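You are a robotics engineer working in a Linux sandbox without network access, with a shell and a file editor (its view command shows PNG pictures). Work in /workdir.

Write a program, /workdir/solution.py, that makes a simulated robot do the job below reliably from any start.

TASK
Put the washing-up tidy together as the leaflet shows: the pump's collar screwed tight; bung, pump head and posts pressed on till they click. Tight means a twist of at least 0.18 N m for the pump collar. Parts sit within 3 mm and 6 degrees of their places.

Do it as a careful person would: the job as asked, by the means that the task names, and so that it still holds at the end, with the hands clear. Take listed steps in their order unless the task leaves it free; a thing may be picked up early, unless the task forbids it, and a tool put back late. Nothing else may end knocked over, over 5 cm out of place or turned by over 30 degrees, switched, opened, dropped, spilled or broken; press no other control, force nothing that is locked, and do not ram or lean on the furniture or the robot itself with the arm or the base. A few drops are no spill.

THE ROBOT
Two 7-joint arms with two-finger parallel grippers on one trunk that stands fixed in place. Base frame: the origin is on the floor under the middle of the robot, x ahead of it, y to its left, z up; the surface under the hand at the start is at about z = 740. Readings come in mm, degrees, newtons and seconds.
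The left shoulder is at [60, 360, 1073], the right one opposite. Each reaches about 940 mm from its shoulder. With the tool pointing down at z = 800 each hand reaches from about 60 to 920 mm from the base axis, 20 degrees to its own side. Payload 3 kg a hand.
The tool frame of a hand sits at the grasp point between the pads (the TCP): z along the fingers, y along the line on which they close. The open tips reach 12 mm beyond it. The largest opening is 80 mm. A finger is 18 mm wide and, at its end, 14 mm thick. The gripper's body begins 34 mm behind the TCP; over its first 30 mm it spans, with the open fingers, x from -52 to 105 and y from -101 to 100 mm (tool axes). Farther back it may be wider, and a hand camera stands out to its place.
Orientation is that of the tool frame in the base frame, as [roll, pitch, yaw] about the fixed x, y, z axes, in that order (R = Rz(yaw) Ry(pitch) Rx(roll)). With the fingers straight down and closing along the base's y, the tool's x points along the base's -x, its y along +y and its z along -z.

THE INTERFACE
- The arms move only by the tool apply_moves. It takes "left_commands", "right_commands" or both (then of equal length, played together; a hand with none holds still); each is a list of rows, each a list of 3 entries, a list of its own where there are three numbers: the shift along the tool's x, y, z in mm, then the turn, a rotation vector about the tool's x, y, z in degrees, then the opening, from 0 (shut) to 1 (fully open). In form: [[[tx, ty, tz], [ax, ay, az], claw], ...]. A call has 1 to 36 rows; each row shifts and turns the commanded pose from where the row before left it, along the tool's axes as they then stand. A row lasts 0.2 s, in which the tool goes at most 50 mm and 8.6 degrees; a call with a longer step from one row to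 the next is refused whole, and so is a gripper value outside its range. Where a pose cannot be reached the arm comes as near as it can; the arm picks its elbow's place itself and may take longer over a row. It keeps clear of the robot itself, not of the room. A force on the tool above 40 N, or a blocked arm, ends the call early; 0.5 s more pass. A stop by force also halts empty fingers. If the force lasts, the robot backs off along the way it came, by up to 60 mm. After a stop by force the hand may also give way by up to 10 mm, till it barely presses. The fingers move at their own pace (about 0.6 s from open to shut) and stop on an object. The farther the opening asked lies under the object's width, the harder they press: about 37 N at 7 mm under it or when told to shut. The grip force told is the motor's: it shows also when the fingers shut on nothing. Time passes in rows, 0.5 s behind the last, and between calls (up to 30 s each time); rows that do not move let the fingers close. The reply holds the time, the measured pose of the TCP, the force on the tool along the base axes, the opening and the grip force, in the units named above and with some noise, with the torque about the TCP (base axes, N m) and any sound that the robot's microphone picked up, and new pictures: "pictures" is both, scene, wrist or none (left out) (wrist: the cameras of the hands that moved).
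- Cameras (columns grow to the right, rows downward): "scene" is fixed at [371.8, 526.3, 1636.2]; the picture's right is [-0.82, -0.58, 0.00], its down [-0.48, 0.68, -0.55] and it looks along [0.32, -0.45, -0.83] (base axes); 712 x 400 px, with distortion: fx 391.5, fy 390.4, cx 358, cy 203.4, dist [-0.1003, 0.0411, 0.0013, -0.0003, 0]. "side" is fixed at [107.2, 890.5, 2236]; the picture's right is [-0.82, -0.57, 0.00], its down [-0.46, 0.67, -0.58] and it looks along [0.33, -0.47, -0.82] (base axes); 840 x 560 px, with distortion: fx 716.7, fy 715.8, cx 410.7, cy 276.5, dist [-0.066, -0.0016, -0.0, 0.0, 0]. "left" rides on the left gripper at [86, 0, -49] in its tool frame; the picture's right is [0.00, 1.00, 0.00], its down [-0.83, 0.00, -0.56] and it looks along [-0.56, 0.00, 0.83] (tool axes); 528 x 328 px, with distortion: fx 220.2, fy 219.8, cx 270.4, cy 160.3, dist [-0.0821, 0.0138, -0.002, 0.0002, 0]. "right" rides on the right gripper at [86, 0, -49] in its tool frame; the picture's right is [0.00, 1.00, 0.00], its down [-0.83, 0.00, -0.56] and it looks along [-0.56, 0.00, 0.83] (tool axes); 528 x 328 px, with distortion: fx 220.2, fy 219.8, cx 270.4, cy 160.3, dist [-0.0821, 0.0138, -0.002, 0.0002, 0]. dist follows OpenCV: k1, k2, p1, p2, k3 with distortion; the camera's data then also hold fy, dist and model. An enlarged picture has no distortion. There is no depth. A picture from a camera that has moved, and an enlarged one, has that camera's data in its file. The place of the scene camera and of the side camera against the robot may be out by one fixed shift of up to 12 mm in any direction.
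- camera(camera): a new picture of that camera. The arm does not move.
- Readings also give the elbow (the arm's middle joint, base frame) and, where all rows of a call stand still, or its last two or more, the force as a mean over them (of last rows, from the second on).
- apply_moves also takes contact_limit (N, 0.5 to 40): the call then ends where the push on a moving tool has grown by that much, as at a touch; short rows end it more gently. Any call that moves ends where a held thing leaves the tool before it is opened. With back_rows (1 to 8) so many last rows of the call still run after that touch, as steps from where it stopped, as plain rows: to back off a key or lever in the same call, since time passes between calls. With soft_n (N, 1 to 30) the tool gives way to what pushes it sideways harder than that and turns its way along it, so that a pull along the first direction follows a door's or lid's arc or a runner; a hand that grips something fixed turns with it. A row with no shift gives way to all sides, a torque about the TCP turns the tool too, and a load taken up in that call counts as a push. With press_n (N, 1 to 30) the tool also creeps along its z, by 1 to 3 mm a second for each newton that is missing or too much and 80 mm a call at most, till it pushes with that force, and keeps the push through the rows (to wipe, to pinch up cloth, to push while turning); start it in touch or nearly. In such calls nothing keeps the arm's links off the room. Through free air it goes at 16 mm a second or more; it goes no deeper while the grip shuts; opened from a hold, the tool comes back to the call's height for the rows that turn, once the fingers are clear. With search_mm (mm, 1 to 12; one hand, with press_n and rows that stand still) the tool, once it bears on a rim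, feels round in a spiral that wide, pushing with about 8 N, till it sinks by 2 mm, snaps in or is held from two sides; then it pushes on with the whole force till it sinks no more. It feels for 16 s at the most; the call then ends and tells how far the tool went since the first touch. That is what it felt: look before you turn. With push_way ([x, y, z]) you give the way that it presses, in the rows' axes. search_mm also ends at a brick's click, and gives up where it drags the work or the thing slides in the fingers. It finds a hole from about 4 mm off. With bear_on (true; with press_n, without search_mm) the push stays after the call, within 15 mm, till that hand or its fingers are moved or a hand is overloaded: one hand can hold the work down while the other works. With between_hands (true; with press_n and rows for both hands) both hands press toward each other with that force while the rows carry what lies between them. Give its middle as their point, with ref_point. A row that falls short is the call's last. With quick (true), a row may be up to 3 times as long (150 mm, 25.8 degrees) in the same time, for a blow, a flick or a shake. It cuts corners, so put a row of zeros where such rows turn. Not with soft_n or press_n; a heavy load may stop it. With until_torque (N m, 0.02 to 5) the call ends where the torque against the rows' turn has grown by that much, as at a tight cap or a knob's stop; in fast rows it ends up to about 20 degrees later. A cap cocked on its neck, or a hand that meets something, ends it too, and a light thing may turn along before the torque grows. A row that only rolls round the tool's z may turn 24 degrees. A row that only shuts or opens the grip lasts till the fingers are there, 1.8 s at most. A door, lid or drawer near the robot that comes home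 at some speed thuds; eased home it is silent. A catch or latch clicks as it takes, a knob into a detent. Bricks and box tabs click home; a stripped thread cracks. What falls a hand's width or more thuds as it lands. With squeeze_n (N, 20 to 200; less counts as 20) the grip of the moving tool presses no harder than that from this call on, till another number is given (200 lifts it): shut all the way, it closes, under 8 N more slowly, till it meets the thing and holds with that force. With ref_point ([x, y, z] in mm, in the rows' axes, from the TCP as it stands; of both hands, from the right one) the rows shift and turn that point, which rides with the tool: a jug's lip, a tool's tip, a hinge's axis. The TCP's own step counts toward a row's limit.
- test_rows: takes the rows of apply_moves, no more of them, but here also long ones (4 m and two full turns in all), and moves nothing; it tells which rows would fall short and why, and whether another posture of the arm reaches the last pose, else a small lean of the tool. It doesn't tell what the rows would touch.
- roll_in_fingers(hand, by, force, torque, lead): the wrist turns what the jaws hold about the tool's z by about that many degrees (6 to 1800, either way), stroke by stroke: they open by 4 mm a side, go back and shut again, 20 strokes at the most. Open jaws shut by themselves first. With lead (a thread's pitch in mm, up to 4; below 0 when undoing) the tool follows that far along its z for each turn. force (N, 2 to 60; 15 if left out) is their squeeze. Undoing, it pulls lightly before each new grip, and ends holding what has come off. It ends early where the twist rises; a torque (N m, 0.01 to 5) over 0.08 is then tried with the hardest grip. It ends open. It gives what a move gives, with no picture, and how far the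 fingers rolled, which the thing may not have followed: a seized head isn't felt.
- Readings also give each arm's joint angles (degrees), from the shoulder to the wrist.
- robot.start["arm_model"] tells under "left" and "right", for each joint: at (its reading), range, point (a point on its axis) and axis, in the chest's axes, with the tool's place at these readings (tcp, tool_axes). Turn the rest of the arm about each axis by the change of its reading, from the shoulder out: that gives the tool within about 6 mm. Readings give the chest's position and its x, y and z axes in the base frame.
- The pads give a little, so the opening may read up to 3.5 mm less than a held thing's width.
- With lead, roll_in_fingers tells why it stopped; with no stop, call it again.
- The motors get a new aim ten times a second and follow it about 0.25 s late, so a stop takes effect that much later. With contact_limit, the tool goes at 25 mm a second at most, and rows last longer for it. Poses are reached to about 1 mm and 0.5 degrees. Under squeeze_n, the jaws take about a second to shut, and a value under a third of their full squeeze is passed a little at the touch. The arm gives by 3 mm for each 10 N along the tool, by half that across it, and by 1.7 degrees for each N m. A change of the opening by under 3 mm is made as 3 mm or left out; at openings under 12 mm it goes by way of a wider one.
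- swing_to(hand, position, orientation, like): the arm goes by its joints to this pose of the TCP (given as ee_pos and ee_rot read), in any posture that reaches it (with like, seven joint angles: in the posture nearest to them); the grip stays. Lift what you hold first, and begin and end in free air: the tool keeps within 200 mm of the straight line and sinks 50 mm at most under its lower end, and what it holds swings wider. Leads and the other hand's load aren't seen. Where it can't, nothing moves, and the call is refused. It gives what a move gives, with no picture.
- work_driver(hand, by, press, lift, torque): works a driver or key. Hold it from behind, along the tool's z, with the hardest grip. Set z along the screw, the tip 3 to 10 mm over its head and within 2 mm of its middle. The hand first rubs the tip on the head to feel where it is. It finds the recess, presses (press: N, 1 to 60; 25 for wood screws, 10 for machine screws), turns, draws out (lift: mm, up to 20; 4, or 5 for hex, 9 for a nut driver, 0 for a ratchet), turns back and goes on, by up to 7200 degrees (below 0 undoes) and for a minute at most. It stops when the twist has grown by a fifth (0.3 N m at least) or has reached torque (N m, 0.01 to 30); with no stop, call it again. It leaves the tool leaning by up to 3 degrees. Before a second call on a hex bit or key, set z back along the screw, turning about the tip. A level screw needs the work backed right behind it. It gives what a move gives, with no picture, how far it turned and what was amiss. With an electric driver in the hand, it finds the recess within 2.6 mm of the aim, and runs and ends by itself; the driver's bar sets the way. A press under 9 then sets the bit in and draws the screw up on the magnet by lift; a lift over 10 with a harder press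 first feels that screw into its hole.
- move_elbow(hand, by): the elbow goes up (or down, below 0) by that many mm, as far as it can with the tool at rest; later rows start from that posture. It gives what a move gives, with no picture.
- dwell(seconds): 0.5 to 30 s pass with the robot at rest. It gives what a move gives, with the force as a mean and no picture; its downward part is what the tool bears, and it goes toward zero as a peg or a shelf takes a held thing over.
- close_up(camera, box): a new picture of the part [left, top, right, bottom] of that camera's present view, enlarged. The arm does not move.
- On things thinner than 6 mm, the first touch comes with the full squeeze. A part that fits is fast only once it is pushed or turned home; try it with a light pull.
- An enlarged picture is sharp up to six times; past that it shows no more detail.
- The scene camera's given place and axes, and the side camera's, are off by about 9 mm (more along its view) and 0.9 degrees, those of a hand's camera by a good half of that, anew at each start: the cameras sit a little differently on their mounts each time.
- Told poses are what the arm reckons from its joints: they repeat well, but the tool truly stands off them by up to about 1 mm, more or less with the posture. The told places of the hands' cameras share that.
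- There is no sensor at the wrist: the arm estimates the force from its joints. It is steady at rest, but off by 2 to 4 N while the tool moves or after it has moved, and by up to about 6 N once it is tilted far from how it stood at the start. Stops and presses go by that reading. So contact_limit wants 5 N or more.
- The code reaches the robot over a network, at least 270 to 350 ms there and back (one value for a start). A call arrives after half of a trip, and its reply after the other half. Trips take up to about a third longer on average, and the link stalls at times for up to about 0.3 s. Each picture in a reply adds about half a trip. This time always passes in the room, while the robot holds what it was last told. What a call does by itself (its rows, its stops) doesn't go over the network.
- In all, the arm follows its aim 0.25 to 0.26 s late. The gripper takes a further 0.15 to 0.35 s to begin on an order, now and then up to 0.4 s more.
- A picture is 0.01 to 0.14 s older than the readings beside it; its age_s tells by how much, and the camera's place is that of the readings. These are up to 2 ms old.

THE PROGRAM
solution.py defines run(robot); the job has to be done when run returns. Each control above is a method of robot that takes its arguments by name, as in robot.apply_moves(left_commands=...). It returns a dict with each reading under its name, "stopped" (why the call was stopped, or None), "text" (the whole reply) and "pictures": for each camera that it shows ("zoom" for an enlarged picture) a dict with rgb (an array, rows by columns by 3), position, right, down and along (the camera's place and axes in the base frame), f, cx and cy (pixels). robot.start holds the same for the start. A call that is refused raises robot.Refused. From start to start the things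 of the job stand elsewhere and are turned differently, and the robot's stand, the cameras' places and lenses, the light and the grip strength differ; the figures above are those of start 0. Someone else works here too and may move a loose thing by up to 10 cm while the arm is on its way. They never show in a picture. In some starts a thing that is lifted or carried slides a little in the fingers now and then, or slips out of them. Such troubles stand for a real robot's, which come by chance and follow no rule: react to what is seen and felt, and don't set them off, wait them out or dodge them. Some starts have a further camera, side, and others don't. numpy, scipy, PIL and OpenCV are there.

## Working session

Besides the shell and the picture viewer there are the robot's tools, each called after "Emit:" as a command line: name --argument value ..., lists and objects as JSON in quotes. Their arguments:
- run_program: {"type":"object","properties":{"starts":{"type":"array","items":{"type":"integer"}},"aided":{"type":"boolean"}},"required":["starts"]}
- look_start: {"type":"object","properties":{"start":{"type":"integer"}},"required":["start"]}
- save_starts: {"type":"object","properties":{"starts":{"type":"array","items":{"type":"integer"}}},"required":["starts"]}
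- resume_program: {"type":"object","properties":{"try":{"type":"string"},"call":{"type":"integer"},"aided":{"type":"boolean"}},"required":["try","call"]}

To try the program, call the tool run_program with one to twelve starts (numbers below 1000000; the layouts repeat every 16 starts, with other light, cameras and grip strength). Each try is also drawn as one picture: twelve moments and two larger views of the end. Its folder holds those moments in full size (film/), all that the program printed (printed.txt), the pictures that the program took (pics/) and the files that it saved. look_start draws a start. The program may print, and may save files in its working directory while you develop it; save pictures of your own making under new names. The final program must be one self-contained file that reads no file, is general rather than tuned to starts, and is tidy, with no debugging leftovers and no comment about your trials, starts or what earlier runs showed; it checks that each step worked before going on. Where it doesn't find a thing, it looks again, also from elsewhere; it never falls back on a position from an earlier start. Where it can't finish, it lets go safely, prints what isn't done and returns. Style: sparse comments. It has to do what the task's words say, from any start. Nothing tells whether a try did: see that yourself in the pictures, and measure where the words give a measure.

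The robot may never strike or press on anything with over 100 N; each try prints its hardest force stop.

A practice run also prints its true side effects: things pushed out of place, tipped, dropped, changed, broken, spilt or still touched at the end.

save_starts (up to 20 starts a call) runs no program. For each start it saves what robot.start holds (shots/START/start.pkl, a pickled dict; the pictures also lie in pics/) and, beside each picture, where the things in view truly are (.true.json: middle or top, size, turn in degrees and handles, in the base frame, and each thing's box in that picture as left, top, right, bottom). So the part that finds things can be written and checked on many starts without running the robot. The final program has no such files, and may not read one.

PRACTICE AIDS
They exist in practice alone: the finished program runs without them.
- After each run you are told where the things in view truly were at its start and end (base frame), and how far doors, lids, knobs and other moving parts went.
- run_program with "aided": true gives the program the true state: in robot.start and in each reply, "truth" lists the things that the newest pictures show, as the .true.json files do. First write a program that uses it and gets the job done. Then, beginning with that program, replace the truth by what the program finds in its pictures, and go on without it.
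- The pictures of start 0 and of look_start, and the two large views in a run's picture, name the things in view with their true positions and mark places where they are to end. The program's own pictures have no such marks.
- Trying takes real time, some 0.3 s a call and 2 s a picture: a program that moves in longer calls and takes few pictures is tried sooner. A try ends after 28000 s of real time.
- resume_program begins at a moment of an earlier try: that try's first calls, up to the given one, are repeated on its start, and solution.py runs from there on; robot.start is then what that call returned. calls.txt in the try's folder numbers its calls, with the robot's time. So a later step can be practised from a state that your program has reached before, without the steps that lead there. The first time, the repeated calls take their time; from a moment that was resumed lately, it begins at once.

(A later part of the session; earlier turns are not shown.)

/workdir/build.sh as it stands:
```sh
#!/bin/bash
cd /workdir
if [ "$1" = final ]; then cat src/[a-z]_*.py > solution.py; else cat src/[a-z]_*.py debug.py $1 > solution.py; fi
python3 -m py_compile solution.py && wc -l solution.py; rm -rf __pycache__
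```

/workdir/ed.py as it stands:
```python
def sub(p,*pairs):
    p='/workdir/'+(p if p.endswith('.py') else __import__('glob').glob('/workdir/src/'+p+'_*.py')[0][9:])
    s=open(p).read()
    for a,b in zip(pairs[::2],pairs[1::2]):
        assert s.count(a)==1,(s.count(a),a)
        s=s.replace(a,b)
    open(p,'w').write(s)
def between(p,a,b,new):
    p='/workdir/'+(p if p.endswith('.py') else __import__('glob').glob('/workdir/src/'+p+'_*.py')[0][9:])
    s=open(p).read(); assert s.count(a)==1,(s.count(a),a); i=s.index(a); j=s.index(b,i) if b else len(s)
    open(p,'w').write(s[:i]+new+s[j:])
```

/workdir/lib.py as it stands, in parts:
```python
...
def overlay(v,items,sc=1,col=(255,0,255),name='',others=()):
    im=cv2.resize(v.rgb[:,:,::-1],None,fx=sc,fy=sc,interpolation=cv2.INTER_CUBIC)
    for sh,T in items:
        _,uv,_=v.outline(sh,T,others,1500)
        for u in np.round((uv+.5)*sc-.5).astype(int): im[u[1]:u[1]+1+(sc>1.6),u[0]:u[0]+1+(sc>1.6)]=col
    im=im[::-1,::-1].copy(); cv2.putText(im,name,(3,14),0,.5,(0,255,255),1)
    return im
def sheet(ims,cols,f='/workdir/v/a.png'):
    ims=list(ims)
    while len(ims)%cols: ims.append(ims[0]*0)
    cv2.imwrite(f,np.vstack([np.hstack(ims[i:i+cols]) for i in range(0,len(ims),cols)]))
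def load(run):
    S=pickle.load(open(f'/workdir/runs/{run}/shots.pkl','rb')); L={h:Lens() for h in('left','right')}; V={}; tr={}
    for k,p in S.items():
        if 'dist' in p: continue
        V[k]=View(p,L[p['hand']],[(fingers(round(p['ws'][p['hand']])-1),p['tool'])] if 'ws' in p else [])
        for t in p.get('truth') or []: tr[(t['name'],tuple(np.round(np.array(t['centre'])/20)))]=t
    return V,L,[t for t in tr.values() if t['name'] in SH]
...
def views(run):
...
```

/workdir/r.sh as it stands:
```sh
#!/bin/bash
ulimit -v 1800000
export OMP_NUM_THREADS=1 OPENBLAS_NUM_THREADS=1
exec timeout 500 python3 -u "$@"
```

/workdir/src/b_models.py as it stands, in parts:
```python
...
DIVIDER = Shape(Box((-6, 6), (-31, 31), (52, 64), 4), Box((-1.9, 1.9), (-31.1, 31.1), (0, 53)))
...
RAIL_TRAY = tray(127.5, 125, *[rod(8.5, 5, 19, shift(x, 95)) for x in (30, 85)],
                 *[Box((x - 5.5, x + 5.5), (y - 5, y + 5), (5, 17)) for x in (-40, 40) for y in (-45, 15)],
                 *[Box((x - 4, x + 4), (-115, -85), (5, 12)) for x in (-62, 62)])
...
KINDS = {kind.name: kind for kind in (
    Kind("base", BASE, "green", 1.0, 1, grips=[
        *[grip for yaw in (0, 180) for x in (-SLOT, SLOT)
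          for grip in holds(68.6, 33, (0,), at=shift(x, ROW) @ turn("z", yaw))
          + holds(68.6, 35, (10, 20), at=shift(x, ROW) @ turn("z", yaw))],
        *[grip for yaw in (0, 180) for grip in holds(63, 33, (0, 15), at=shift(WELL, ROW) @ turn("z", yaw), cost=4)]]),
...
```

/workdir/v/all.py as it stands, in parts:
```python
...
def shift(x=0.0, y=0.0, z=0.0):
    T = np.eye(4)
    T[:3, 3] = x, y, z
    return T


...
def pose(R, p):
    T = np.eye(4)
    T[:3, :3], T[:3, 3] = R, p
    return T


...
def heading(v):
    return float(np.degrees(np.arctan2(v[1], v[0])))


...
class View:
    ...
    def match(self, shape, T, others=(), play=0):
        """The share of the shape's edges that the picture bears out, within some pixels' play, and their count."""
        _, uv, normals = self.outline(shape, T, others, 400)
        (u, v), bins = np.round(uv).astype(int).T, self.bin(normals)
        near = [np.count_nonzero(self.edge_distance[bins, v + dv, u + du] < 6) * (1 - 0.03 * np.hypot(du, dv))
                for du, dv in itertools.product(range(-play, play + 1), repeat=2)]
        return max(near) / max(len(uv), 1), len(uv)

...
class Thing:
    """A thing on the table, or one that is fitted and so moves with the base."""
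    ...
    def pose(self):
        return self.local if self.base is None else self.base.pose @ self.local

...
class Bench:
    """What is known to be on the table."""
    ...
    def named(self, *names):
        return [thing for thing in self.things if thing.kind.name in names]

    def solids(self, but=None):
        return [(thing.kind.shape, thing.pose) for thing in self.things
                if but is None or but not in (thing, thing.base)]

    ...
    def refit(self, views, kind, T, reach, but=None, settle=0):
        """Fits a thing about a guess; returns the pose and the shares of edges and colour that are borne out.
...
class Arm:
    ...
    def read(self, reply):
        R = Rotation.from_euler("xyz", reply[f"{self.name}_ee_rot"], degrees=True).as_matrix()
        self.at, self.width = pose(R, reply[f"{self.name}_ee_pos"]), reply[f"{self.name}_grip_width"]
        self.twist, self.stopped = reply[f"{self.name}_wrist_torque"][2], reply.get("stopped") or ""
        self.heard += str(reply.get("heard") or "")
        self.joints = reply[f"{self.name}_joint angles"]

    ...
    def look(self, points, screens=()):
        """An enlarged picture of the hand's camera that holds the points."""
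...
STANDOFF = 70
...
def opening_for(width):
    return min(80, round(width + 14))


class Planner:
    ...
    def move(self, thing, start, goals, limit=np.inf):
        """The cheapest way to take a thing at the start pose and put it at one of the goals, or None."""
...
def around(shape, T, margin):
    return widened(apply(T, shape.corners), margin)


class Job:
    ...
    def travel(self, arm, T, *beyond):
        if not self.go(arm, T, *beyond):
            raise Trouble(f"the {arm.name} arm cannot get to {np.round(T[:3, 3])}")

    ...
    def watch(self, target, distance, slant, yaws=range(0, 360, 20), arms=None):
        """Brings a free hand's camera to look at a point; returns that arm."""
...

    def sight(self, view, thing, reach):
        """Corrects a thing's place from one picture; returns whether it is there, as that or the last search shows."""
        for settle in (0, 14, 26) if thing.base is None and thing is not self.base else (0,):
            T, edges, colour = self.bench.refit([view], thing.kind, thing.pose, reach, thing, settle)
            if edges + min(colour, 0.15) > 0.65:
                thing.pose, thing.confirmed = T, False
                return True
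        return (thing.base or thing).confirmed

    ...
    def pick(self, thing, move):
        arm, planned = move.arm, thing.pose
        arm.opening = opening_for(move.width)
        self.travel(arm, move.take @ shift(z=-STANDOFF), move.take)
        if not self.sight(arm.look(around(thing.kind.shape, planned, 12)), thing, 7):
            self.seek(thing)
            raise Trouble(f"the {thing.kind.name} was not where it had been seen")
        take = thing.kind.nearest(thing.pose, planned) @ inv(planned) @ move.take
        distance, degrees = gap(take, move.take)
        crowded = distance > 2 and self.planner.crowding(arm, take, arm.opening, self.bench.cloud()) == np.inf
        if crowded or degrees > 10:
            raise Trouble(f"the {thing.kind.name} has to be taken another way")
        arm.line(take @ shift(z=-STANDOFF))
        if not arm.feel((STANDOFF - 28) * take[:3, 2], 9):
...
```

```bash
cd /workdir && for s in 203 204 206; do echo == $s; awk '/fit_part 5/,/fit_part 7/' runs/048_start$s/log.txt | grep -e search -e "pick div" -e "apply 7" -e "apply 11" -e "height" -e "sight = .* divider" -e TROUBLE | sed 's/  */ /g; s/stopped in row.*/TOUCH/' | cut -c1-170; done; awk '/fit_part 3/,/fit_part 4/' runs/048_start204/log.txt | sed 's/  */ /g' | cut -c1-170 | tail -60
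```

```text
== 203
 328 703 pick divider<694.8 -161.7 745.0 t0.0 y101.6> Move(8.1 right w62 <694.8 -161.7 800.0 t20.0 y-78.4> -> <485.6 88.3 753.0 t0.0 y74.9>)
 333 716 sight = True divider<694.0 -161.5 745.0 t0.0 y101.3> truth-est [ 0. -1.5 0.6] tilt 0 dyaw -0.3 
 344 742 ~ apply 7 [497.3 85.4 828.4] F [-0.1, 4.1, 0.7] T -0.08 w 61.6 
 345 744 TROUBLE the divider slipped out of the fingers
 354 761 height = None divider<485.6 88.3 756.0 t0.0 y74.9> m 0.10 truth-est [ 4.4 -3.3 7.6] tilt 26 dyaw 0.1 
 360 771 search = (1.17 <477.7 90.7 766.7 t26.2 y-105.5>) divider [3s]
 360 771 pick divider<477.7 90.7 766.7 t26.2 y-105.5> Move(9.0 right w62 <500.0 80.9 816.0 t35.1 y-114.7> -> <485.6 88.3 753.0 t0.0 y-105.1>)
 365 787 sight = True divider<477.0 92.5 765.8 t26.1 y-104.8> truth-est [ 0.3 -1.9 1. ] tilt 26 dyaw -0.2 
 384 819 ~ apply 7 [484.8 89.9 826.8] F [-0.5, 3.3, 1.6] T 0.02 w 61.6 
 385 821 ~ apply 11 [485.2 89.5 807.8] F [-1.6, 0.9, 0.9] T -0.16 w 61.6 TOUCH
 388 825 height = -0.45 divider<485.5 89.4 752.6 t0.4 y-105.5> m 0.88 truth-est [-0.3 -1.5 1.1] tilt 0 dyaw 0.5 
 388 825 pick divider<710.8 -239.8 745.0 t0.0 y101.2> Move(26.4 right w12 <693.1 -243.3 804.0 t30.0 y-168.8> -> <472.4 40.9 753.0 t0.0 y-105.2>)
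 391 833 sight = True divider<714.8 -239.9 745.0 t0.0 y101.6> truth-est [-5.8 -1.1 0.6] tilt 0 dyaw -0.6 
 405 865 ~ apply 7 [505.1 31.4 828.4] F [-1.8, 2.1, 0.0] T 0.01 w 11.8 TOUCH
 406 867 TROUBLE the divider slipped out of the fingers
 415 887 height = None divider<472.4 40.9 756.0 t0.0 y-105.2> m 0.07 truth-est [ 4.6 -1.9 8.6] tilt 55 dyaw -0.8 
 421 897 search = (1.13 <451.3 46.2 778.6 t55.4 y-105.6>) divider [2s]
 421 897 pick divider<451.3 46.2 778.6 t55.4 y-105.6> Move(21.0 right w12 <488.2 36.0 826.9 t25.4 y-15.6> -> <472.4 40.9 753.0 t0.0 y74.8>)
 426 914 sight = True divider<451.5 46.5 778.5 t55.3 y-105.1> truth-est [ 0.5 -0.8 -0.3] tilt 55 dyaw -0.9 
 446 951 ~ apply 7 [489.7 36.7 835.6] F [-0.2, 0.2, 1.9] T -0.19 w 11.4 TOUCH
 455 962 ~ apply 7 [490.4 35.7 830. ] F [0.1, 0.4, 0.6] T -0.05 w 11.4 
 456 965 ~ apply 11 [490.8 35.4 812.5] F [0.6, 0.4, 1.6] T 0.07 w 11.4 TOUCH
 459 969 height = 0.45 divider<471.5 40.5 753.5 t1.8 y75.0> m 0.96 truth-est [ 0.9 -0.5 0.2] tilt 2 dyaw 0.0 
== 204
 355 724 pick divider<666.6 -121.6 745.0 t0.0 y-95.1> Move(6.2 left w62 <666.6 -121.6 800.0 t20.0 y84.9> -> <575.3 113.6 753.0 t0.0 y-0.3>)
 358 732 sight = True divider<664.3 -120.9 745.0 t0.0 y-95.6> truth-est [ 0.7 -1.1 0.6] tilt 0 dyaw 0.6 
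 371 762 ~ apply 7 [574.7 101.6 827.8] F [-1.4, 2.1, 1.8] T 0.03 w 61.8 
 372 764 TROUBLE the divider slipped out of the fingers
 379 774 height = None divider<575.3 113.6 756.0 t0.0 y-0.3> m 0.30 truth-est [ 0.7 -7.6 7.6] tilt 25 dyaw -0.7 
 385 783 search = (1.21 <574.7 121.7 769.5 t25.3 y179.0>) divider [3s]
 385 783 pick divider<574.7 121.7 769.5 t25.3 y179.0> Move(10.5 left w62 <575.5 98.2 819.2 t30.9 y170.3> -> <575.3 113.6 753.0 t0.0 y179.7>)
 388 795 sight = True divider<574.1 120.2 768.2 t24.1 y176.6> truth-est [ 2.3 -1.4 -1.8] tilt 25 dyaw 2.4 
 407 827 ~ apply 7 [574.9 111.7 831.3] F [-0.3, 1.7, 0.3] T 0.06 w 61.8 TOUCH
 416 839 ~ apply 7 [574.6 112. 832. ] F [1.6, 1.6, 0.6] T -0.04 w 61.8 TOUCH
 423 848 ~ apply 7 [575.2 112.5 829.1] F [0.1, 2.6, 1.9] T -0.2 w 61.8 
 424 850 ~ apply 11 [574.7 112.4 810.3] F [-1.8, 4.3, 10.7] T -0.46 w 61.8 
 427 855 height = 0.22 divider<575.5 113.2 753.2 t2.1 y-179.9> m 0.74 truth-est [-0.5 -0.8 0.4] tilt 3 dyaw -0.1 
 427 855 pick divider<657.0 -202.0 745.0 t0.0 y-94.6> Move(18.4 right w62 <657.9 -191.6 801.0 t39.0 y-94.6> -> <525.2 113.7 753.0 t0.0 y-0.5>)
 432 868 sight = True divider<658.2 -202.3 745.0 t0.0 y-94.9> truth-est [-0.2 0.3 0.6] tilt 0 dyaw -0.1 
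 446 899 ~ apply 7 [515.9 132.3 827.3] F [-0.7, -2.2, 2.0] T 0.0 w 61.4 
 447 901 TROUBLE the divider slipped out of the fingers
 457 922 height = None divider<525.2 113.7 756.0 t0.0 y-0.5> m 0.11 truth-est [-0.2 0.3 7.6] tilt 28 dyaw 0.5 
 463 932 search = (1.14 <524.5 99.3 768.1 t29.1 y178.9>) divider [2s]
 463 932 pick divider<524.5 99.3 768.1 t29.1 y178.9> Move(15.1 left w62 <525.5 131.4 825.8 t29.1 y178.9> -> <525.2 113.7 753.0 t0.0 y179.5>)
 466 941 sight = True divider<524.7 100.0 767.7 t27.9 y179.4> truth-est [ 0.4 -0.7 -0.5] tilt 28 dyaw 0.6 
 485 972 ~ apply 7 [522.8 114.4 837.8] F [-0.9, 1.4, 0.4] T 0.27 w 61.2 
 486 974 ~ apply 11 [523.3 114.2 819.3] F [-0.1, 2.3, 1.0] T 0.23 w 61.2 TOUCH
 489 978 height = 0.20 divider<525.8 113.5 753.2 t0.5 y179.2> m 0.71 truth-est [-1. -0.7 0.4] tilt 0 dyaw 0.8 
== 206
 319 640 pick divider<608.7 -300.1 745.0 t0.0 y-78.5> Move(7.3 right w62 <608.7 -300.1 800.0 t20.0 y-78.5> -> <504.1 -31.6 753.0 t0.0 y0.1>)
 324 655 sight = True divider<609.3 -300.7 745.0 t0.0 y-79.7> truth-est [-0.3 -0.3 0.6] tilt 0 dyaw 1.7 
 337 682 ~ apply 7 [504.4 -43.2 827.3] F [0.6, 1.4, 1.9] T 0.08 w 61.6 
 338 684 TROUBLE the divider slipped out of the fingers
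 348 707 height = None divider<504.1 -31.6 756.0 t0.0 y0.1> m 0.30 truth-est [ 1.9 -4.4 7.6] tilt 26 dyaw -0.1 
 354 716 search = (1.17 <504.1 -21.8 766.8 t26.3 y0.1>) divider [3s]
 354 716 pick divider<504.1 -21.8 766.8 t26.3 y0.1> Move(8.2 left w62 <506.9 -45.9 816.1 t34.6 y9.4> -> <504.1 -31.6 753.0 t0.0 y0.1>)
 357 730 sight = True divider<503.4 -22.1 766.1 t26.3 y0.1> truth-est [ 0.6 -0.1 0.8] tilt 26 dyaw -0.1 
 376 760 ~ apply 7 [503.4 -31.2 825.9] F [0.1, 1.7, 0.0] T -0.12 w 61.6 
 377 763 ~ apply 11 [503.6 -31.7 807.8] F [-0.6, 0.3, 1.8] T -0.23 w 61.6 TOUCH
 380 766 height = -0.06 divider<504.0 -31.8 752.9 t0.2 y0.3> m 0.78 truth-est [1. 0.7 0.7] tilt 0 dyaw -0.3 
 380 766 pick divider<624.7 -378.4 745.0 t0.0 y-78.4> Move(14.7 right w62 <622.6 -368.2 801.0 t39.0 y-78.4> -> <554.3 -32.0 753.0 t0.0 y179.7>)
 385 781 sight = True divider<625.3 -379.3 745.0 t0.0 y-78.5> truth-est [-0.3 0.3 0.6] tilt 0 dyaw 0.5 
 398 810 ~ apply 7 [564.5 -50.9 826.7] F [-0.9, -1.4, 1.2] T -0.46 w 61.5 
 399 812 TROUBLE the divider slipped out of the fingers
 408 827 height = None divider<554.3 -32.0 756.0 t0.0 y179.7> m 0.29 truth-est [ 0.7 -2. 7.6] tilt 27 dyaw 0.3 
 414 836 search = (1.23 <554.7 -20.7 766.6 t26.0 y-0.4>) divider [2s]
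 414 836 pick divider<554.7 -20.7 766.6 t26.0 y-0.4> Move(5.1 left w62 <554.5 -44.8 816.1 t26.0 y-0.4> -> <554.3 -32.0 753.0 t0.0 y-0.3>)
 417 848 sight = True divider<554.4 -20.6 766.8 t27.0 y-0.1> truth-est [0.3 0.9 0.2] tilt 27 dyaw 0.1 
 436 878 ~ apply 7 [554.4 -31.4 827.4] F [2.6, 0.7, 0.5] T -0.05 w 61.6 
 437 880 ~ apply 11 [555. -31.5 808.6] F [-0.8, 2.0, 9.0] T -0.08 w 61.6 
 440 884 height = 0.59 divider<554.1 -31.7 753.6 t0.4 y-0.2> m 0.71 truth-est [-0.3 0.6 0. ] tilt 0 dyaw 0.2 
 231 420 ~ apply 9 [695.2 557.4 764.3] F [0.2, 2.4, 1.6] T 0.15 w 50.1 
 233 425 pick = None w 35.0 j [-12 44 -6 99 7 38 -14] 
 233 425 fetch = left [3s]
 233 425 insert left collar
 233 425 bring left (<638.6 112.2 847.0 t0.0 y179.7>) 64
 235 431 bring = <638.6 112.2 847.0 t0.0 y-15.3> 
 236 431 inspect = v59 collar<639.1 111.0 912.3 t0.2 y-15.2> held [ 0.2 -0. 0.3 0. -0.1 -0. ] m 0.86 truth-est [-0.1 -0. 0.7] tilt 0 dyaw 6.2 
 236 431 refit flask 0.88/0.48 moved [ 0.2 -0.3 -0. 0. 0. 0. ]
 236 431 sight = True flask<638.3 112.9 753.0 t0.2 y179.7> truth-est [ 0.6 -1.7 -0.8] tilt 0 dyaw 0.3 
 238 435 ~ apply 8 [638.4 112.8 909. ] F [-1.4, 1.3, 0.5] T 0.23 w 35.0 
 243 442 ~ apply 11 [638.7 111.8 864.7] F [-2.4, 2.7, 5.2] T 0.16 w 35.0 
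 243 442 insert = True 
 245 447 secure 3
 246 447 height = 8.45 collar<638.3 112.2 846.5 t0.1 y-15.2> m 0.85 truth-est [-0.3 -1.2 0.5] tilt 0 dyaw 7.2 
 246 447 screw 3
 249 454 refit collar 0.84/0.60 moved [-1. -0.3 0. -0. -0. 0. ]
 249 454 sight = True collar<637.2 112.1 846.5 t0.0 y-15.2> truth-est [ 0.8 -1.1 0.5] tilt 0 dyaw 7.2 
 255 491 ~ roll_ [637.1 112.9 863.4] F [-0.1, 1.7, 0.8] T 0.07 w 54.1 360.0 
 261 527 ~ roll_ [637.9 112.7 860.9] F [-2.1, 0.9, 1.0] T 0.16 w 53.6 360.0 
 267 564 ~ roll_ [637.4 113.2 858.8] F [-0.3, 1.9, 0.2] T 0.27 w 53.6 360.0 
 273 583 ~ roll_ [636.3 111.4 858.8] F [-1.1, 0.1, -0.7] T 0.13 w 53.0 12.0 the twist at the wrist rose to the torque asked for
 281 595 twist 0.13 43.1 [0.8, 3.0, 0.0]
 282 597 twist 0.09 41.9 [1.2, 1.1, -0.7]
 283 598 twist 0.3 40.8 [0.3, 2.6, 0.9]
 284 600 twist 0.36 39.3 [-0.2, 1.3, 0.1]
 285 601 twist 0.38 37.8 [0.6, 1.4, 0.3]
 286 603 twist 0.38 36.1 [-1.0, 1.2, -0.1]
 287 604 twist 0.36 34.9 [-0.5, 2.1, 0.6]
 288 606 twist 0.28 33.2 [-0.8, 1.8, 1.4]
 289 607 twist 0.25 31.5 [-1.2, 1.0, 0.7]
 290 608 twist 0.17 29.9 [-1.1, 1.9, 0.1]
 291 610 twist 0.08 28.5 [-0.4, 0.7, -0.3]
 292 611 twist 0.1 27.0 [-0.4, 2.3, 0.1]
 293 613 twist 0.32 25.6 [-0.2, 0.9, -0.1]
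 295 617 screw = False 
 295 617 TROUBLE the collar is not tight
 295 617 fit_part 3
 295 617 secure 3
 296 617 height = 0.05 collar<638.0 113.0 838.0 t0.1 y-15.2> m 0.88 truth-est [-0. -1. -0.] tilt 0 dyaw -5.8 
 296 617 screw 3
 299 620 refit collar 0.86/0.50 moved [ 0.1 0. -0. -0. 0. 0. ]
 299 620 sight = True collar<638.1 113.0 838.0 t0.1 y-15.2> truth-est [-0.1 -1. -0. ] tilt 0 dyaw -5.8 
 305 641 ~ roll_ [638.6 113.5 856.8] F [-1.3, 1.0, 0.0] T 0.05 w 54.5 28.0 the twist at the wrist rose to the torque asked for
 313 653 twist 0.1 43.3 [-0.4, 1.8, 0.5]
 314 655 twist 0.14 41.8 [-1.0, 1.9, -0.7]
 315 656 twist 0.34 40.9 [-1.1, 2.1, 0.6]
 316 658 twist 0.3 39.0 [-0.5, 1.9, 0.1]
 317 659 twist 0.32 37.9 [-1.4, 1.3, 1.3]
 318 661 twist 0.31 36.3 [0.3, 0.8, 0.0]
 319 662 twist 0.31 34.7 [-0.5, 1.4, -0.4]
 320 664 twist 0.28 33.1 [-1.1, 1.1, 0.2]
 321 665 twist 0.31 31.5 [-0.6, 2.4, -0.8]
 322 666 twist 0.32 30.0 [-0.6, 1.2, -0.7]
 323 668 twist 0.27 28.6 [-1.1, 0.6, 0.1]
 324 669 twist 0.2 26.8 [0.7, 0.9, 0.4]
 325 671 twist 0.19 25.3 [-0.4, 1.1, 0.2]
 327 674 screw = True 
 328 674 height = -0.14 collar<638.1 112.8 837.9 t0.0 y-15.2> m 0.88 truth-est [-0.1 -0.8 0.1] tilt 0 dyaw -6.8 
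 328 674 fit_part = True 
 328 674 fit_part 4
```

```bash
cd /workdir && grep -n "inspect = v.*divider" runs/048_start203/log.txt | cut -c1-170; cat > t18.py <<'E'
from lib import *
V,L=views('048_start203')
vs=[v for v in V.values() if v.d['load'] is None and abs(v.d['width']-26)<1.5 and any(n=='divider' and abs(T[1,3]+240)<5 for n,T in v.d['things'])]
v=vs[-1]; print(v.n)
b=Bench(); b.things=[Thing(KINDS[n],T) for n,T in v.d['things']]
th=[t for t in b.named('divider') if abs(t.pose[1,3]+240)<5][0]
t=[t for t in v.d['truth'] if t['name']=='sponge divider' and abs(t['centre'][1]+240)<6][0]; print(t)
T,e,c=b.refit([v],th.kind,th.pose,7,th); print(T[:3,3],e,c)
ims=[]
for d in (-8,-6,-4,-2,0,2):
    P=T@shift(y=-d if T[0,1]<0 else d); print(d,P[:3,3],v.match(DIVIDER,P,b.solids(th)))
for P in (T,T@shift(y=5.5 if T[0,1]<0 else -5.5)):
    im=overlay(v,[(DIVIDER,P),(RAIL_TRAY,b.named('rail tray')[0].pose)],2.5); ims.append(im[:,330:1000])
sheet(ims,2)
E
./r.sh t18.py
```

```text
247: 377  808     inspect = v73 divider<485.7 88.8 801.1 t0.1 y-104.9> held [ 0.  -0.  -0.1  0.  -0.   0. ] m 0.80 truth-est [-0.6 -1.7  1.5] tilt 0 dyaw -0.1 
291: 439  940     inspect = v82 divider<472.5 40.7 801.3 t0.7 y75.3> held [-0.2  0.  -0.2 -0.8 -0.1  0.3] m 0.95 truth-est [-0.1  0.1  0.3] tilt 1 dyaw -0.3 
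296: 448  952     inspect = v83 divider<470.9 41.0 778.5 t0.5 y74.6> held [-0.5  0.3 -1.3 -0.5  0.4  0.5] m 0.94 truth-est [-0.1 -0.2  1.1] tilt 1 dyaw -0.6 
75
{'name': 'sponge divider', 'centre': [709.0, -241.0, 777.0], 'size': [12.0, 62.0, 64.0], 'yaw': -79.0, 'tilt': 0, 'foot_top_z': [745.0, 809.0]}
[ 714.75 -239.85  745.02] 0.8073394495412844 0.68430716
-8 [ 706.91 -241.46  745.02] (np.float64(0.7166666666666667), 120)
-6 [ 708.87 -241.06  745.02] (np.float64(0.8269230769230769), 104)
-4 [ 710.83 -240.66  745.02] (np.float64(0.8461538461538461), 104)
-2 [ 712.79 -240.25  745.02] (np.float64(0.8173076923076923), 104)
0 [ 714.75 -239.85  745.02] (np.float64(0.8461538461538461), 104)
2 [ 716.71 -239.45  745.02] (np.float64(0.8173076923076923), 104)
```

View /workdir/v/a.png

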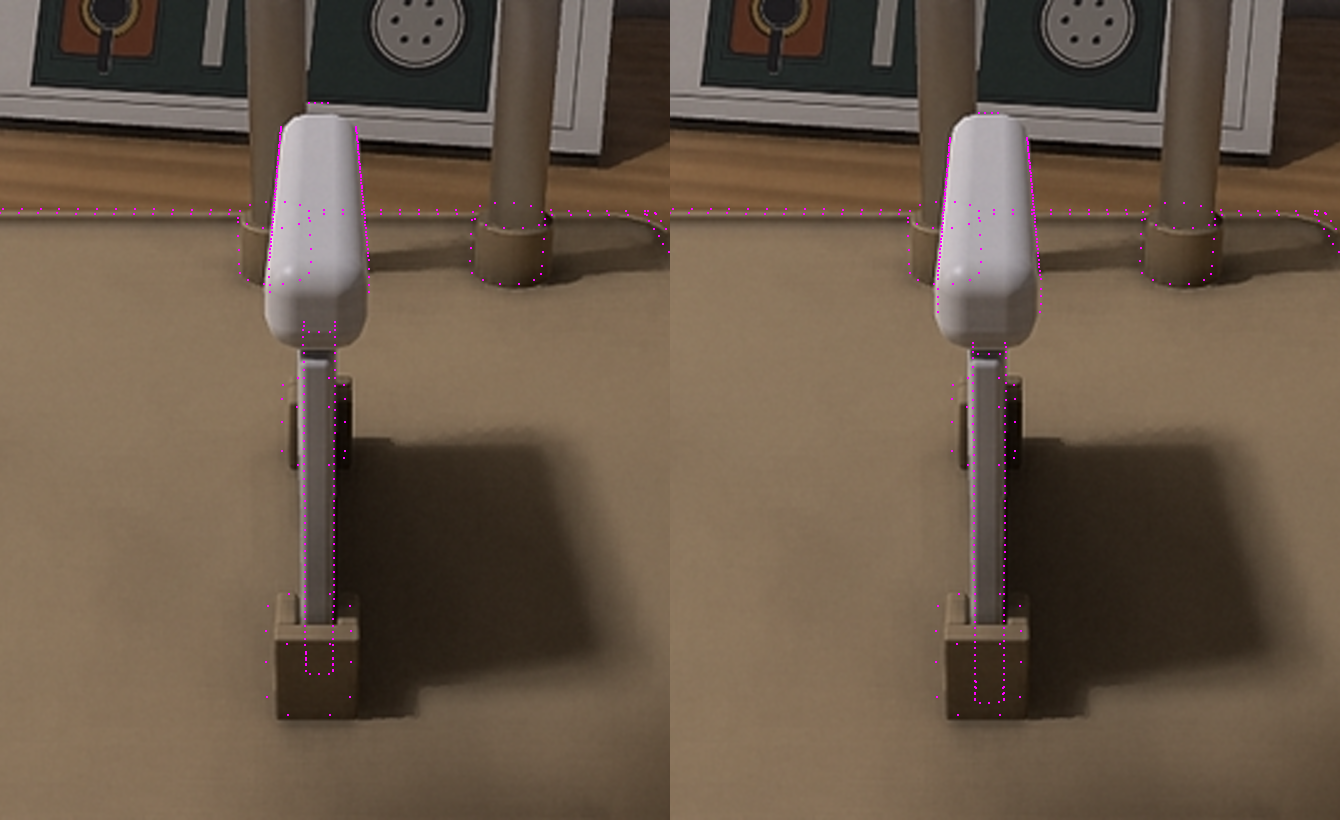

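```bash
cd /workdir && cat > e5.py <<'E'
from ed import *
sub('g', '''    def sight(self, view, thing, reach):
        """Corrects a thing's place from one picture; returns whether it is there, as that or the last search shows."""
''', '''    def sight(self, view, thing, reach, aside=()):
        """Corrects a thing's place from a picture; returns whether it is there, as that or the last search shows."""
''', '''self.bench.refit([view], thing.kind, thing.pose, reach, thing, settle)''', '''self.bench.refit([view, *aside], thing.kind, thing.pose, reach, thing, settle)''',
'''        arm, planned = move.arm, thing.pose
        arm.opening = opening_for(move.width)
        self.travel(arm, move.take @ shift(z=-STANDOFF), move.take)
        if not self.sight(arm.look(around(thing.kind.shape, planned, 12)), thing, 7):
''', '''        arm, planned, aside = move.arm, thing.pose, []
        if thing.kind.shape is DIVIDER and move.width < 20:
            # From this hold the camera sees a divider edge-on, which does not show its place along its width.
            with contextlib.suppress(Trouble):
                self.watch(thing.middle, 170, 40, heading(planned[:, 0]) + np.r_[-20:21:20, 160:201:20], [arm])
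                aside.append(arm.look(around(DIVIDER, planned, 12)))
        arm.opening = opening_for(move.width)
        self.travel(arm, move.take @ shift(z=-STANDOFF), move.take)
        if not self.sight(arm.look(around(thing.kind.shape, planned, 12)), thing, 7, aside):
''')
E
python3 e5.py; cat > t19.py <<'E'
import glob,pickle,re,sys
import numpy as np
for d in sorted(glob.glob('/workdir/runs/04[378]_*')):
    f=open(d+'/views.pkl','rb'); seq=[]
    while True:
        try: v=pickle.load(f)
        except EOFError: break
        t={x['name']:x for x in v['truth']}
        if 'pump collar' in t and t['pump collar']['centre'][2]<860 and t['pump collar']['centre'][2]>840 and 'square soap flask' in t:
            c=t['pump collar']; e=(c['centre'][2],c['yaw'],t['square soap flask']['yaw'],t.get('tidy base',{}).get('yaw'))
            if not seq or seq[-1]!=e: seq.append(e)
    log=open(d+'/log.txt').read()
    print(d[-12:],seq[:5])
    for blk in log.split('screw 3')[1:]:
        blk=blk.split('screw =')[0]
        print('    rolled',re.findall(r'w [\d.]+ +(?:\w+ )?([\d.]+)',' '.join(l for l in blk.split('\n') if 'roll_' in l)),'twist',' '.join(re.findall(r'twist ([-\d.]+) ',blk)))
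E
./r.sh t19.py
```

```text
/043_start64 [(856.0, -7.0, 0.0, -90.0), (847.0, -20.0, -2.0, -90.0)]
    rolled ['360.0', '360.0', '360.0', '23.0'] twist 0.23 0.24 0.24 0.53
/043_start65 [(856.0, 168.0, 120.0, 120.0), (847.0, 154.0, 117.0, 118.0), (847.0, 155.0, 117.0, 118.0)]
    rolled ['360.0', '360.0', '360.0', '22.0'] twist 0.01 0.18 0.31
/043_start66 [(856.0, 125.0, -105.0, 165.0), (847.0, 112.0, -106.0, 165.0)]
    rolled ['360.0', '360.0', '360.0', '21.0'] twist 0.04 0.03 0.17 0.36 0.36 0.32 0.32 0.29 0.22 0.16 0.13 0.14 0.03
/043_start67 [(856.0, 166.0, 0.0, 90.0), (847.0, 155.0, -1.0, 90.0), (847.0, 156.0, -1.0, 90.0)]
    rolled ['360.0', '360.0', '360.0', '2.0'] twist 0.33 0.19 0.4 0.29 0.36 0.5 0.57
/043_start68 [(856.0, -110.0, -90.0, -180.0), (847.0, -122.0, -91.0, -180.0)]
    rolled ['360.0', '360.0', '360.0', '32.0'] twist -0.06 -0.07 0.11 0.27
/043_start69 [(856.0, -129.0, 60.0, 150.0), (847.0, -142.0, 58.0, 150.0), (847.0, -142.0, 59.0, 150.0)]
    rolled ['360.0', '360.0', '360.0', '32.0'] twist 0.1 0.03 0.04 0.17 0.27 0.37
/043_start70 [(856.0, 76.0, 165.0, 165.0), (847.0, 63.0, 164.0, 165.0), (847.0, 65.0, 165.0, 165.0), (847.0, 64.0, 165.0, 165.0)]
    rolled ['360.0', '360.0', '360.0', '2.0'] twist 0.06 0.14 0.2 0.22 0.1 0.05 0.21 0.31 0.39
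/043_start71 [(856.0, -148.0, 30.0, 120.0), (847.0, -160.0, 29.0, 120.0), (847.0, -159.0, 29.0, 120.0), (847.0, -160.0, 29.0, 120.0)]
    rolled ['360.0', '360.0', '360.0', '30.0'] twist 0.11 0.03 0.0 -0.06 0.12 0.21 0.34
047_start203 [(856.0, 164.0, 75.0, -105.0), (847.0, 153.0, 74.0, -105.0)]
    rolled ['360.0', '360.0', '360.0', '11.0'] twist -0.23 -0.01 0.2
048_start203 [(856.0, 58.0, 75.0, -105.0), (847.0, 46.0, 73.0, -105.0), (847.0, 47.0, 74.0, -105.0)]
    rolled ['360.0', '360.0', '360.0', '11.0'] twist -0.11 0.07 0.02 0.12 0.07 -0.09 0.08 0.06 0.22
048_start204 [(856.0, -8.0, 90.0, -180.0), (847.0, -21.0, 88.0, 180.0), (847.0, -22.0, 88.0, 180.0), (847.0, -21.0, 89.0, 180.0)]
    rolled ['360.0', '360.0', '360.0', '12.0'] twist 0.13 0.09 0.3 0.36 0.38 0.38 0.36 0.28 0.25 0.17 0.08 0.1 0.32
    rolled ['28.0'] twist 0.1 0.14 0.34 0.3 0.32 0.31 0.31 0.28 0.31 0.32 0.27 0.2 0.19
048_start206 [(856.0, -177.0, -90.0, 0.0), (847.0, 171.0, -92.0, 0.0), (847.0, 171.0, -91.0, 0.0)]
    rolled ['360.0', '360.0', '360.0', '11.0'] twist -0.2 -0.25 -0.21 -0.07 0.0 0.04 0.08
```

```bash
cd /workdir && ./build.sh && awk 'length>120' src/*.py
```

```text
2282 solution.py
```

Emit:
run_program --starts '[91,107,88,89,90,92,93,94,95,82]' --aided true

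```text
start 91: the simulator could not run this start; take another

start 107: the program ran to its end; ended at 1085 s after 514 calls; force stops 0; side effects: none; picture: runs/049_start107/film.png
truly, at the start (base frame, mm): tidy base middle [685.0, 154.0, 758.0], turned 147.0 degrees; square soap flask middle [887.0, 205.0, 788.0], turned -151.0 degrees; pump tube middle [825.0, 400.0, 809.0], turned -90.0 degrees; sponge divider middle [694.0, -162.0, 777.0], turned -79.0 degrees; sponge divider middle [709.0, -241.0, 777.0], turned -79.0 degrees; brush holder middle [676.0, -50.0, 779.0], turned 161.0 degrees; bamboo bar middle [621.0, -217.0, 758.0], turned -79.0 degrees; pump collar middle [707.0, 509.0, 754.0], turned -113.0 degrees; pump head middle [697.0, 445.0, 759.0], turned -90.0 degrees; drain bung middle [801.0, 446.0, 754.0], turned -90.0 degrees; rail post middle [815.0, -210.0, 827.0], turned -79.0 degrees; rail post middle [826.0, -264.0, 827.0], turned -79.0 degrees; rail insert middle [716.0, -199.0, 749.0], turned -79.0 degrees; pump insert middle [750.0, 450.0, 785.0], turned -90.0 degrees
truly, at the end (base frame, mm): tidy base middle [491.0, 60.0, 758.0], turned -105.0 degrees; square soap flask middle [502.0, 148.0, 801.0], turned 74.0 degrees; pump tube middle [501.0, 148.0, 827.0], turned 122.0 degrees; sponge divider middle [486.0, 87.0, 785.0], turned -105.0 degrees; sponge divider middle [473.0, 39.0, 785.0], turned 75.0 degrees; brush holder middle [457.0, -22.0, 792.0], turned 139.0 degrees; bamboo bar middle [532.0, 49.0, 908.0], turned -105.0 degrees; pump collar middle [502.0, 148.0, 847.0], turned -149.0 degrees; pump head middle [489.0, 151.0, 887.0], turned -104.0 degrees; drain bung middle [480.0, 63.0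, 767.0], turned 0.0 degrees; rail post middle [505.0, -52.0, 836.0], turned -15.0 degrees; rail post middle [558.0, 151.0, 836.0], turned -89.0 degrees; pump insert middle [750.0, 450.0, 785.0], turned -90.0 degrees
The tidy is assembled.

start 88: the program did not end by itself; ended at 73 s after 58 calls; force stops 0; side effects: none; picture: runs/049_start88/film.png
truly, at the start (base frame, mm): tidy base middle [596.0, -48.0, 758.0], turned -3.0 degrees; square soap flask middle [854.0, 213.0, 788.0], turned 6.0 degrees; pump tube middle [713.0, 250.0, 809.0], turned -92.0 degrees; sponge divider middle [603.0, -354.0, 777.0], turned -82.0 degrees; sponge divider middle [614.0, -433.0, 777.0], turned -82.0 degrees; brush holder middle [697.0, -180.0, 779.0], turned -118.0 degrees; bamboo bar middle [466.0, -253.0, 746.0], turned 18.0 degrees; pump collar middle [616.0, 344.0, 754.0], turned 6.0 degrees; pump head middle [644.0, 227.0, 759.0], turned 4.0 degrees; drain bung middle [608.0, 235.0, 759.0], turned -92.0 degrees; rail post middle [722.0, -409.0, 827.0], turned -82.0 degrees; rail post middle [729.0, -463.0, 827.0], turned -82.0 degrees; rail insert middle [624.0, -392.0, 749.0], turned -82.0 degrees; pump insert middle [639.0, 303.0, 785.0], turned -92.0 degrees; tidy leaflet middle [915.0, -225.0, 873.0], turned -90.0 degrees
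truly, at the end (base frame, mm): tidy base middle [596.0, -48.0, 758.0], turned -3.0 degrees; square soap flask middle [854.0, 213.0, 788.0], turned 6.0 degrees; pump tube middle [713.0, 250.0, 809.0], turned -92.0 degrees; sponge divider middle [603.0, -354.0, 777.0], turned -82.0 degrees; sponge divider middle [614.0, -433.0, 777.0], turned -82.0 degrees; brush holder middle [697.0, -180.0, 779.0], turned -118.0 degrees; bamboo bar middle [466.0, -253.0, 746.0], turned 18.0 degrees; pump collar middle [616.0, 344.0, 754.0], turned 6.0 degrees; pump head middle [644.0, 227.0, 759.0], turned 4.0 degrees; drain bung middle [608.0, 235.0, 759.0], turned -92.0 degrees; rail post middle [722.0, -409.0, 827.0], turned -82.0 degrees; rail post middle [729.0, -463.0, 827.0], turned -82.0 degrees; rail insert middle [624.0, -392.0, 749.0], turned -82.0 degrees; tidy leaflet middle [915.0, -225.0, 873.0], turned -90.0 degrees; pump insert middle [639.0, 303.0, 785.0], turned -92.0 degrees

start 89: the simulator could not run this start; take another

start 90: the simulator could not run this start; take another

start 92: the program ran to its end; ended at 1068 s after 485 calls; force stops 0; side effects: none; picture: runs/049_start92/film.png
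truly, at the start (base frame, mm): tidy base middle [679.0, 161.0, 758.0], turned 97.0 degrees; square soap flask middle [527.0, 308.0, 788.0], turned -23.0 degrees; pump tube middle [780.0, 448.0, 809.0], turned -93.0 degrees; sponge divider middle [665.0, -122.0, 777.0], turned -95.0 degrees; sponge divider middle [658.0, -202.0, 777.0], turned -95.0 degrees; brush holder middle [818.0, 61.0, 779.0], turned 2.0 degrees; bamboo bar middle [580.0, -156.0, 758.0], turned -95.0 degrees; pump collar middle [695.0, 557.0, 754.0], turned 14.0 degrees; pump head middle [651.0, 452.0, 759.0], turned -91.0 degrees; drain bung middle [717.0, 480.0, 754.0], turned -60.0 degrees; rail post middle [769.0, -201.0, 827.0], turned -95.0 degrees; rail post middle [764.0, -255.0, 827.0], turned -95.0 degrees; rail insert middle [676.0, -163.0, 749.0], turned -95.0 degrees; pump insert middle [708.0, 502.0, 785.0], turned -93.0 degrees
truly, at the end (base frame, mm): tidy base middle [551.0, 100.0, 758.0], turned 180.0 degrees; square soap flask middle [639.0, 112.0, 801.0], turned 89.0 degrees; pump tube middle [638.0, 112.0, 827.0], turned 179.0 degrees; sponge divider middle [576.0, 112.0, 785.0], turned 0.0 degrees; sponge divider middle [526.0, 113.0, 785.0], turned 0.0 degrees; brush holder middle [463.0, 112.0, 792.0], turned -110.0 degrees; bamboo bar middle [550.0, 58.0, 908.0], turned 179.0 degrees; pump collar middle [639.0, 112.0, 847.0], turned -81.0 degrees; pump head middle [638.0, 125.0, 887.0], turned -179.0 degrees; drain bung middle [551.0, 112.0, 767.0], turned 32.0 degrees; rail post middle [446.0, 59.0, 836.0], turned -117.0 degrees; rail post middle [656.0, 58.0, 836.0], turned -58.0 degrees; pump insert middle [708.0, 502.0, 785.0], turned -93.0 degrees
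The tidy is assembled.

start 93: the simulator could not run this start; take another

start 94: the program ran to its end; ended at 1061 s after 507 calls; force stops 0; side effects: none; picture: runs/049_start94/film.png
truly, at the start (base frame, mm): tidy base middle [623.0, -3.0, 758.0], turned 0.0 degrees; square soap flask middle [526.0, 179.0, 788.0], turned 1.0 degrees; pump tube middle [734.0, 320.0, 809.0], turned -79.0 degrees; sponge divider middle [609.0, -301.0, 777.0], turned -78.0 degrees; sponge divider middle [625.0, -379.0, 777.0], turned -78.0 degrees; brush holder middle [671.0, -229.0, 784.0], turned -96.0 degrees; bamboo bar middle [536.0, -356.0, 758.0], turned -78.0 degrees; pump collar middle [611.0, 409.0, 754.0], turned -79.0 degrees; pump head middle [673.0, 411.0, 759.0], turned -88.0 degrees; drain bung middle [648.0, 338.0, 753.0], turned -17.0 degrees; rail post middle [730.0, -347.0, 827.0], turned -78.0 degrees; rail post middle [742.0, -401.0, 827.0], turned -78.0 degrees; rail insert middle [631.0, -337.0, 749.0], turned -78.0 degrees; pump insert middle [652.0, 356.0, 785.0], turned -79.0 degrees
truly, at the end (base frame, mm): tidy base middle [530.0, -18.0, 758.0], turned -1.0 degrees; square soap flask middle [442.0, -29.0, 801.0], turned -92.0 degrees; pump tube middle [442.0, -29.0, 827.0], turned -87.0 degrees; sponge divider middle [504.0, -31.0, 785.0], turned -1.0 degrees; sponge divider middle [555.0, -30.0, 785.0], turned 179.0 degrees; brush holder middle [619.0, -32.0, 792.0], turned -89.0 degrees; bamboo bar middle [530.0, 24.0, 908.0], turned 179.0 degrees; pump collar middle [442.0, -29.0, 847.0], turned 155.0 degrees; pump head middle [442.0, -42.0, 887.0], turned 0.0 degrees; drain bung middle [530.0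, -30.0, 767.0], turned -106.0 degrees; rail post middle [426.0, 25.0, 836.0], turned 0.0 degrees; rail post middle [636.0, 23.0, 836.0], turned -86.0 degrees; pump insert middle [651.0, 356.0, 785.0], turned -80.0 degrees; rail insert middle [629.0, -337.0, 749.0], turned -78.0 degrees
Trying again: the base was not where it had been seen
The tidy is assembled.

start 95: the simulator could not run this start; take another

start 82: the simulator could not run this start; take another
```

```bash
cd /workdir && ls -la runs/049_start88 | head -30; cat runs/049_start88/printed.txt; tail -15 runs/049_start88/log.txt | cut -c1-200; tail -5 runs/049_start88/calls.txt; ls -la runs/049_start89 runs/049_start91; free -m; dmesg 2>/dev/null | tail -8; ps aux --sort=-rss | head -5 | cut -c1-200
```

```text
total 8760
drwxr-xr-x   4 agent agent    4096 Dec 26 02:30 .
drwxr-xr-x 112 agent agent    4096 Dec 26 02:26 ..
-rw-r--r--   1 agent agent    1140 Jan  1  1970 calls.txt
drwxr-xr-x   2 agent agent    4096 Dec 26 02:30 film
-rw-r--r--   1 agent agent 1541085 Jan  1  1970 film.png
-rw-r--r--   1 agent agent     572 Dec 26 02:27 log.txt
drwxr-xr-x   2 agent agent    4096 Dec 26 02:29 pics
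-rw-r--r--   1 agent agent       0 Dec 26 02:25 printed.txt
-rw-r--r--   1 agent agent  118440 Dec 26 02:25 solution.py
-rw-r--r--   1 agent agent 7279523 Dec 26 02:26 views.pkl
   0    0 survey
  38   31   search = (0.80 <592.9 -48.8 740.0 t0.0 y-3.6>) base [9s]
  38   31   calibrate <592.9 -48.8 740.0 t0.0 y-3.6> (320) 14
  58   73   calibrate = <596.1 -49.2 740.0 t0.0 y-3.2>  [2s]
  58   73   refit leaflet 0.83/0.77 moved [ 3.5  8.1  0.  -0.  -0.   0.5]
  58   73   search = (1.05 <639.8 301.5 740.0 t0.0 y-91.8>) pump tray [6s]
  58   73   search = (0.93 <622.2 -390.9 740.0 t0.0 y-82.2>) rail tray [4s]
  58   73   search = (1.15 <850.8 212.8 742.5 t0.0 y94.9>) flask [3s]
  58   73   search = (1.26 <695.8 -179.7 740.0 t0.0 y7.5>) cup [2s]
54 68.3 s apply_moves
55 68.6 s close_up
56 69.1 s test_rows
57 72.7 s apply_moves
58 73.0 s close_up
runs/049_start89:
total 6540
drwxr-xr-x   4 agent agent    4096 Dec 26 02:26 .
drwxr-xr-x 112 agent agent    4096 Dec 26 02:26 ..
drwxr-xr-x   2 agent agent    4096 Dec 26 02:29 .link
-rw-r--r--   1 agent agent     509 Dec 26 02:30 log.txt
drwxr-xr-x   2 agent agent    4096 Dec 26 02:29 pics
-rw-r--r--   1 agent agent       0 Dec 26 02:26 printed.txt
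-rw-r--r--   1 agent agent  118440 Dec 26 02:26 solution.py
-rw-r--r--   1 agent agent 6555826 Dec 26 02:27 views.pkl

runs/049_start91:
total 5952
drwxr-xr-x   4 agent agent    4096 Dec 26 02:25 .
drwxr-xr-x 112 agent agent    4096 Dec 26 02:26 ..
drwxr-xr-x   2 agent agent    4096 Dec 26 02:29 .link
-rw-r--r--   1 agent agent     956 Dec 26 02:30 log.txt
drwxr-xr-x   2 agent agent    4096 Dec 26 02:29 pics
-rw-r--r--   1 agent agent       0 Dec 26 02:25 printed.txt
-rw-r--r--   1 agent agent  118440 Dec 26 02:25 solution.py
-rw-r--r--   1 agent agent 5952814 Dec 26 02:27 views.pkl
               total        used        free      shared  buff/cache   available
Mem:            3984         382        3434          13         402        3602
Swap:              0           0           0
USER       PID %CPU %MEM    VSZ   RSS TTY      STAT START   TIME COMMAND
root         1  0.4  0.3  67776 14612 ?        S<Ll Dec25   4:23 /process_api --firecracker-init --addr 0.0.0.0:2024 --max-ws-buffer-size 32768 --block-local-connections --log-vsock-port 5002 --contro
agent    22702  0.0  0.1   7112  4212 ?        R    03:00   0:00 ps aux --sort=-rss
agent    22704  0.0  0.0   7696  3428 ?        S    03:00   0:00 cut -c1-200
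```

```bash
cd /workdir && for s in 89 90 91 93 95 82; do echo "== $s"; tail -4 runs/049_start$s/log.txt | cut -c1-200; ls -la --time-style=full-iso runs/049_start$s/log.txt runs/049_start$s/views.pkl | awk '{print $7}'; done; for s in 72 73 79; do echo "== $s"; tail -3 runs/044_start$s/log.txt | cut -c1-200;  done; for s in 107 92 94; do ls -la --time-style=full-iso runs/049_start$s/{solution.py,log.txt} | awk '{print $7}' | tr '\n' ' '; tail -1 runs/049_start$s/log.txt; done; cat r.sh
```

```text
== 89
  58   79   refit leaflet 0.88/0.75 moved [ 0.4  0.6  0.  -0.  -0.   0.5]
  58   79   search = (0.96 <636.1 439.3 740.0 t0.0 y-88.5>) pump tray [5s]
  58   79   search = (0.91 <641.0 -220.2 740.0 t0.0 y-100.4>) rail tray [3s]
  58   79   search = (1.08 <886.6 409.5 738.3 t0.0 y67.2>) flask [3s]
02:30:57.808209924
02:27:54.608218151
== 90
  58   73   search = (0.96 <751.6 448.5 740.0 t0.0 y-90.5>) pump tray [15s]
  58   73   search = (0.93 <768.7 -234.3 740.0 t0.0 y-87.0>) rail tray [4s]
  58   73   search = (1.07 <920.8 538.9 738.3 t0.0 y73.4>) flask [3s]
  58   73   search = (1.08 <486.1 -38.1 740.0 t0.0 y7.5>) cup 
02:31:00.620209798
02:27:40.096218803
== 91
  58   76   search = (1.08 <693.3 -162.0 745.0 t0.0 y-78.8>) divider 
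  58   76   search = (1.00 <824.1 400.8 749.0 t0.0 y7.5>) tube 
  58   76   search = (1.14 <706.8 509.3 745.0 t0.0 y7.5>) collar 
  58   76   search = (0.93 <709.7 445.4 745.0 t0.0 y-90.2>) head [2s]
02:30:44.964210501
02:27:03.392220451
== 93
  58   76   search = (1.07 <752.3 -318.0 745.0 t0.0 y95.9>) divider 
  58   76   search = (0.95 <846.5 353.4 749.0 t0.0 y-89.8>) tube [2s]
  58   76   search = (1.10 <715.3 465.5 745.0 t0.0 y7.5>) collar 
  58   76   search = (0.96 <723.0 343.0 745.0 t0.0 y-114.2>) head 
02:30:52.096210181
02:27:05.204220370
== 95
  58   72   refit leaflet 0.91/0.74 moved [ 1.   0.1 -0.  -0.  -0.1 -0.1]
  58   72   search = (0.88 <662.9 450.6 740.0 t0.0 y-101.8>) pump tray [15s]
  58   72   search = (0 None) pump tray 
  58   72   search = (0.93 <614.9 -243.8 740.0 t0.0 y-99.0>) rail tray [3s]
02:30:40.936210682
02:27:44.232218617
== 82
  58   78   search = (1.14 <626.1 -233.7 745.0 t0.0 y-97.4>) divider 
  58   78   search = (1.09 <636.7 -154.3 745.0 t0.0 y-97.5>) divider 
  58   78   search = (1.16 <724.5 449.6 749.0 t0.0 y-90.1>) tube 
  58   78   search = (1.19 <683.6 501.3 745.0 t0.0 y7.5>) collar 
02:30:55.776210015
02:27:12.704220033
== 72
  58   74   search = (1.06 <615.7 344.0 745.0 t0.0 y7.5>) collar [2s]
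  58   74   search = (0.95 <642.8 239.1 745.0 t0.0 y2.7>) head [3s]
  58   74   search = (1.11 <607.0 235.2 745.0 t0.0 y7.5>) bung [5s]
== 73
            [-2.6 -5.4 -0.2  0.2 -0.1  0.2] [-2.3 -2.4 -4.2  0.1 -0.  -0. ] [369s]
  58   77 centre_base
  58   77   pick base<664.3 115.6 740.0 t0.0 y-97.8> Move(3.7 left w69 <655.8 142.0 775.0 t10.0 y-97.8> -> <570.0 120.0 740.0 t0.0 y150.0>)
== 79
            [-1.7 -0.5  1.4  0.1 -0.2 -0.1] [ 5.8 -0.2  3.2 -0.1  0.4  0. ] [243s]
  58   72 centre_base
  58   72   pick base<595.9 146.2 740.0 t0.0 y-70.3> Move(0.7 left w69 <593.0 118.6 775.0 t10.0 y109.7> -> <490.0 120.0 740.0 t0.0 y-90.0>)
02:59:01.652134305 02:26:14.913210609  514 1085 cpu 145
02:58:58.040134467 02:26:51.212703941  485 1068 cpu 140
02:58:40.656135247 02:26:48.602773914  507 1061 cpu 149
#!/bin/bash
ulimit -v 1800000
export OMP_NUM_THREADS=1 OPENBLAS_NUM_THREADS=1
exec timeout 500 python3 -u "$@"
```

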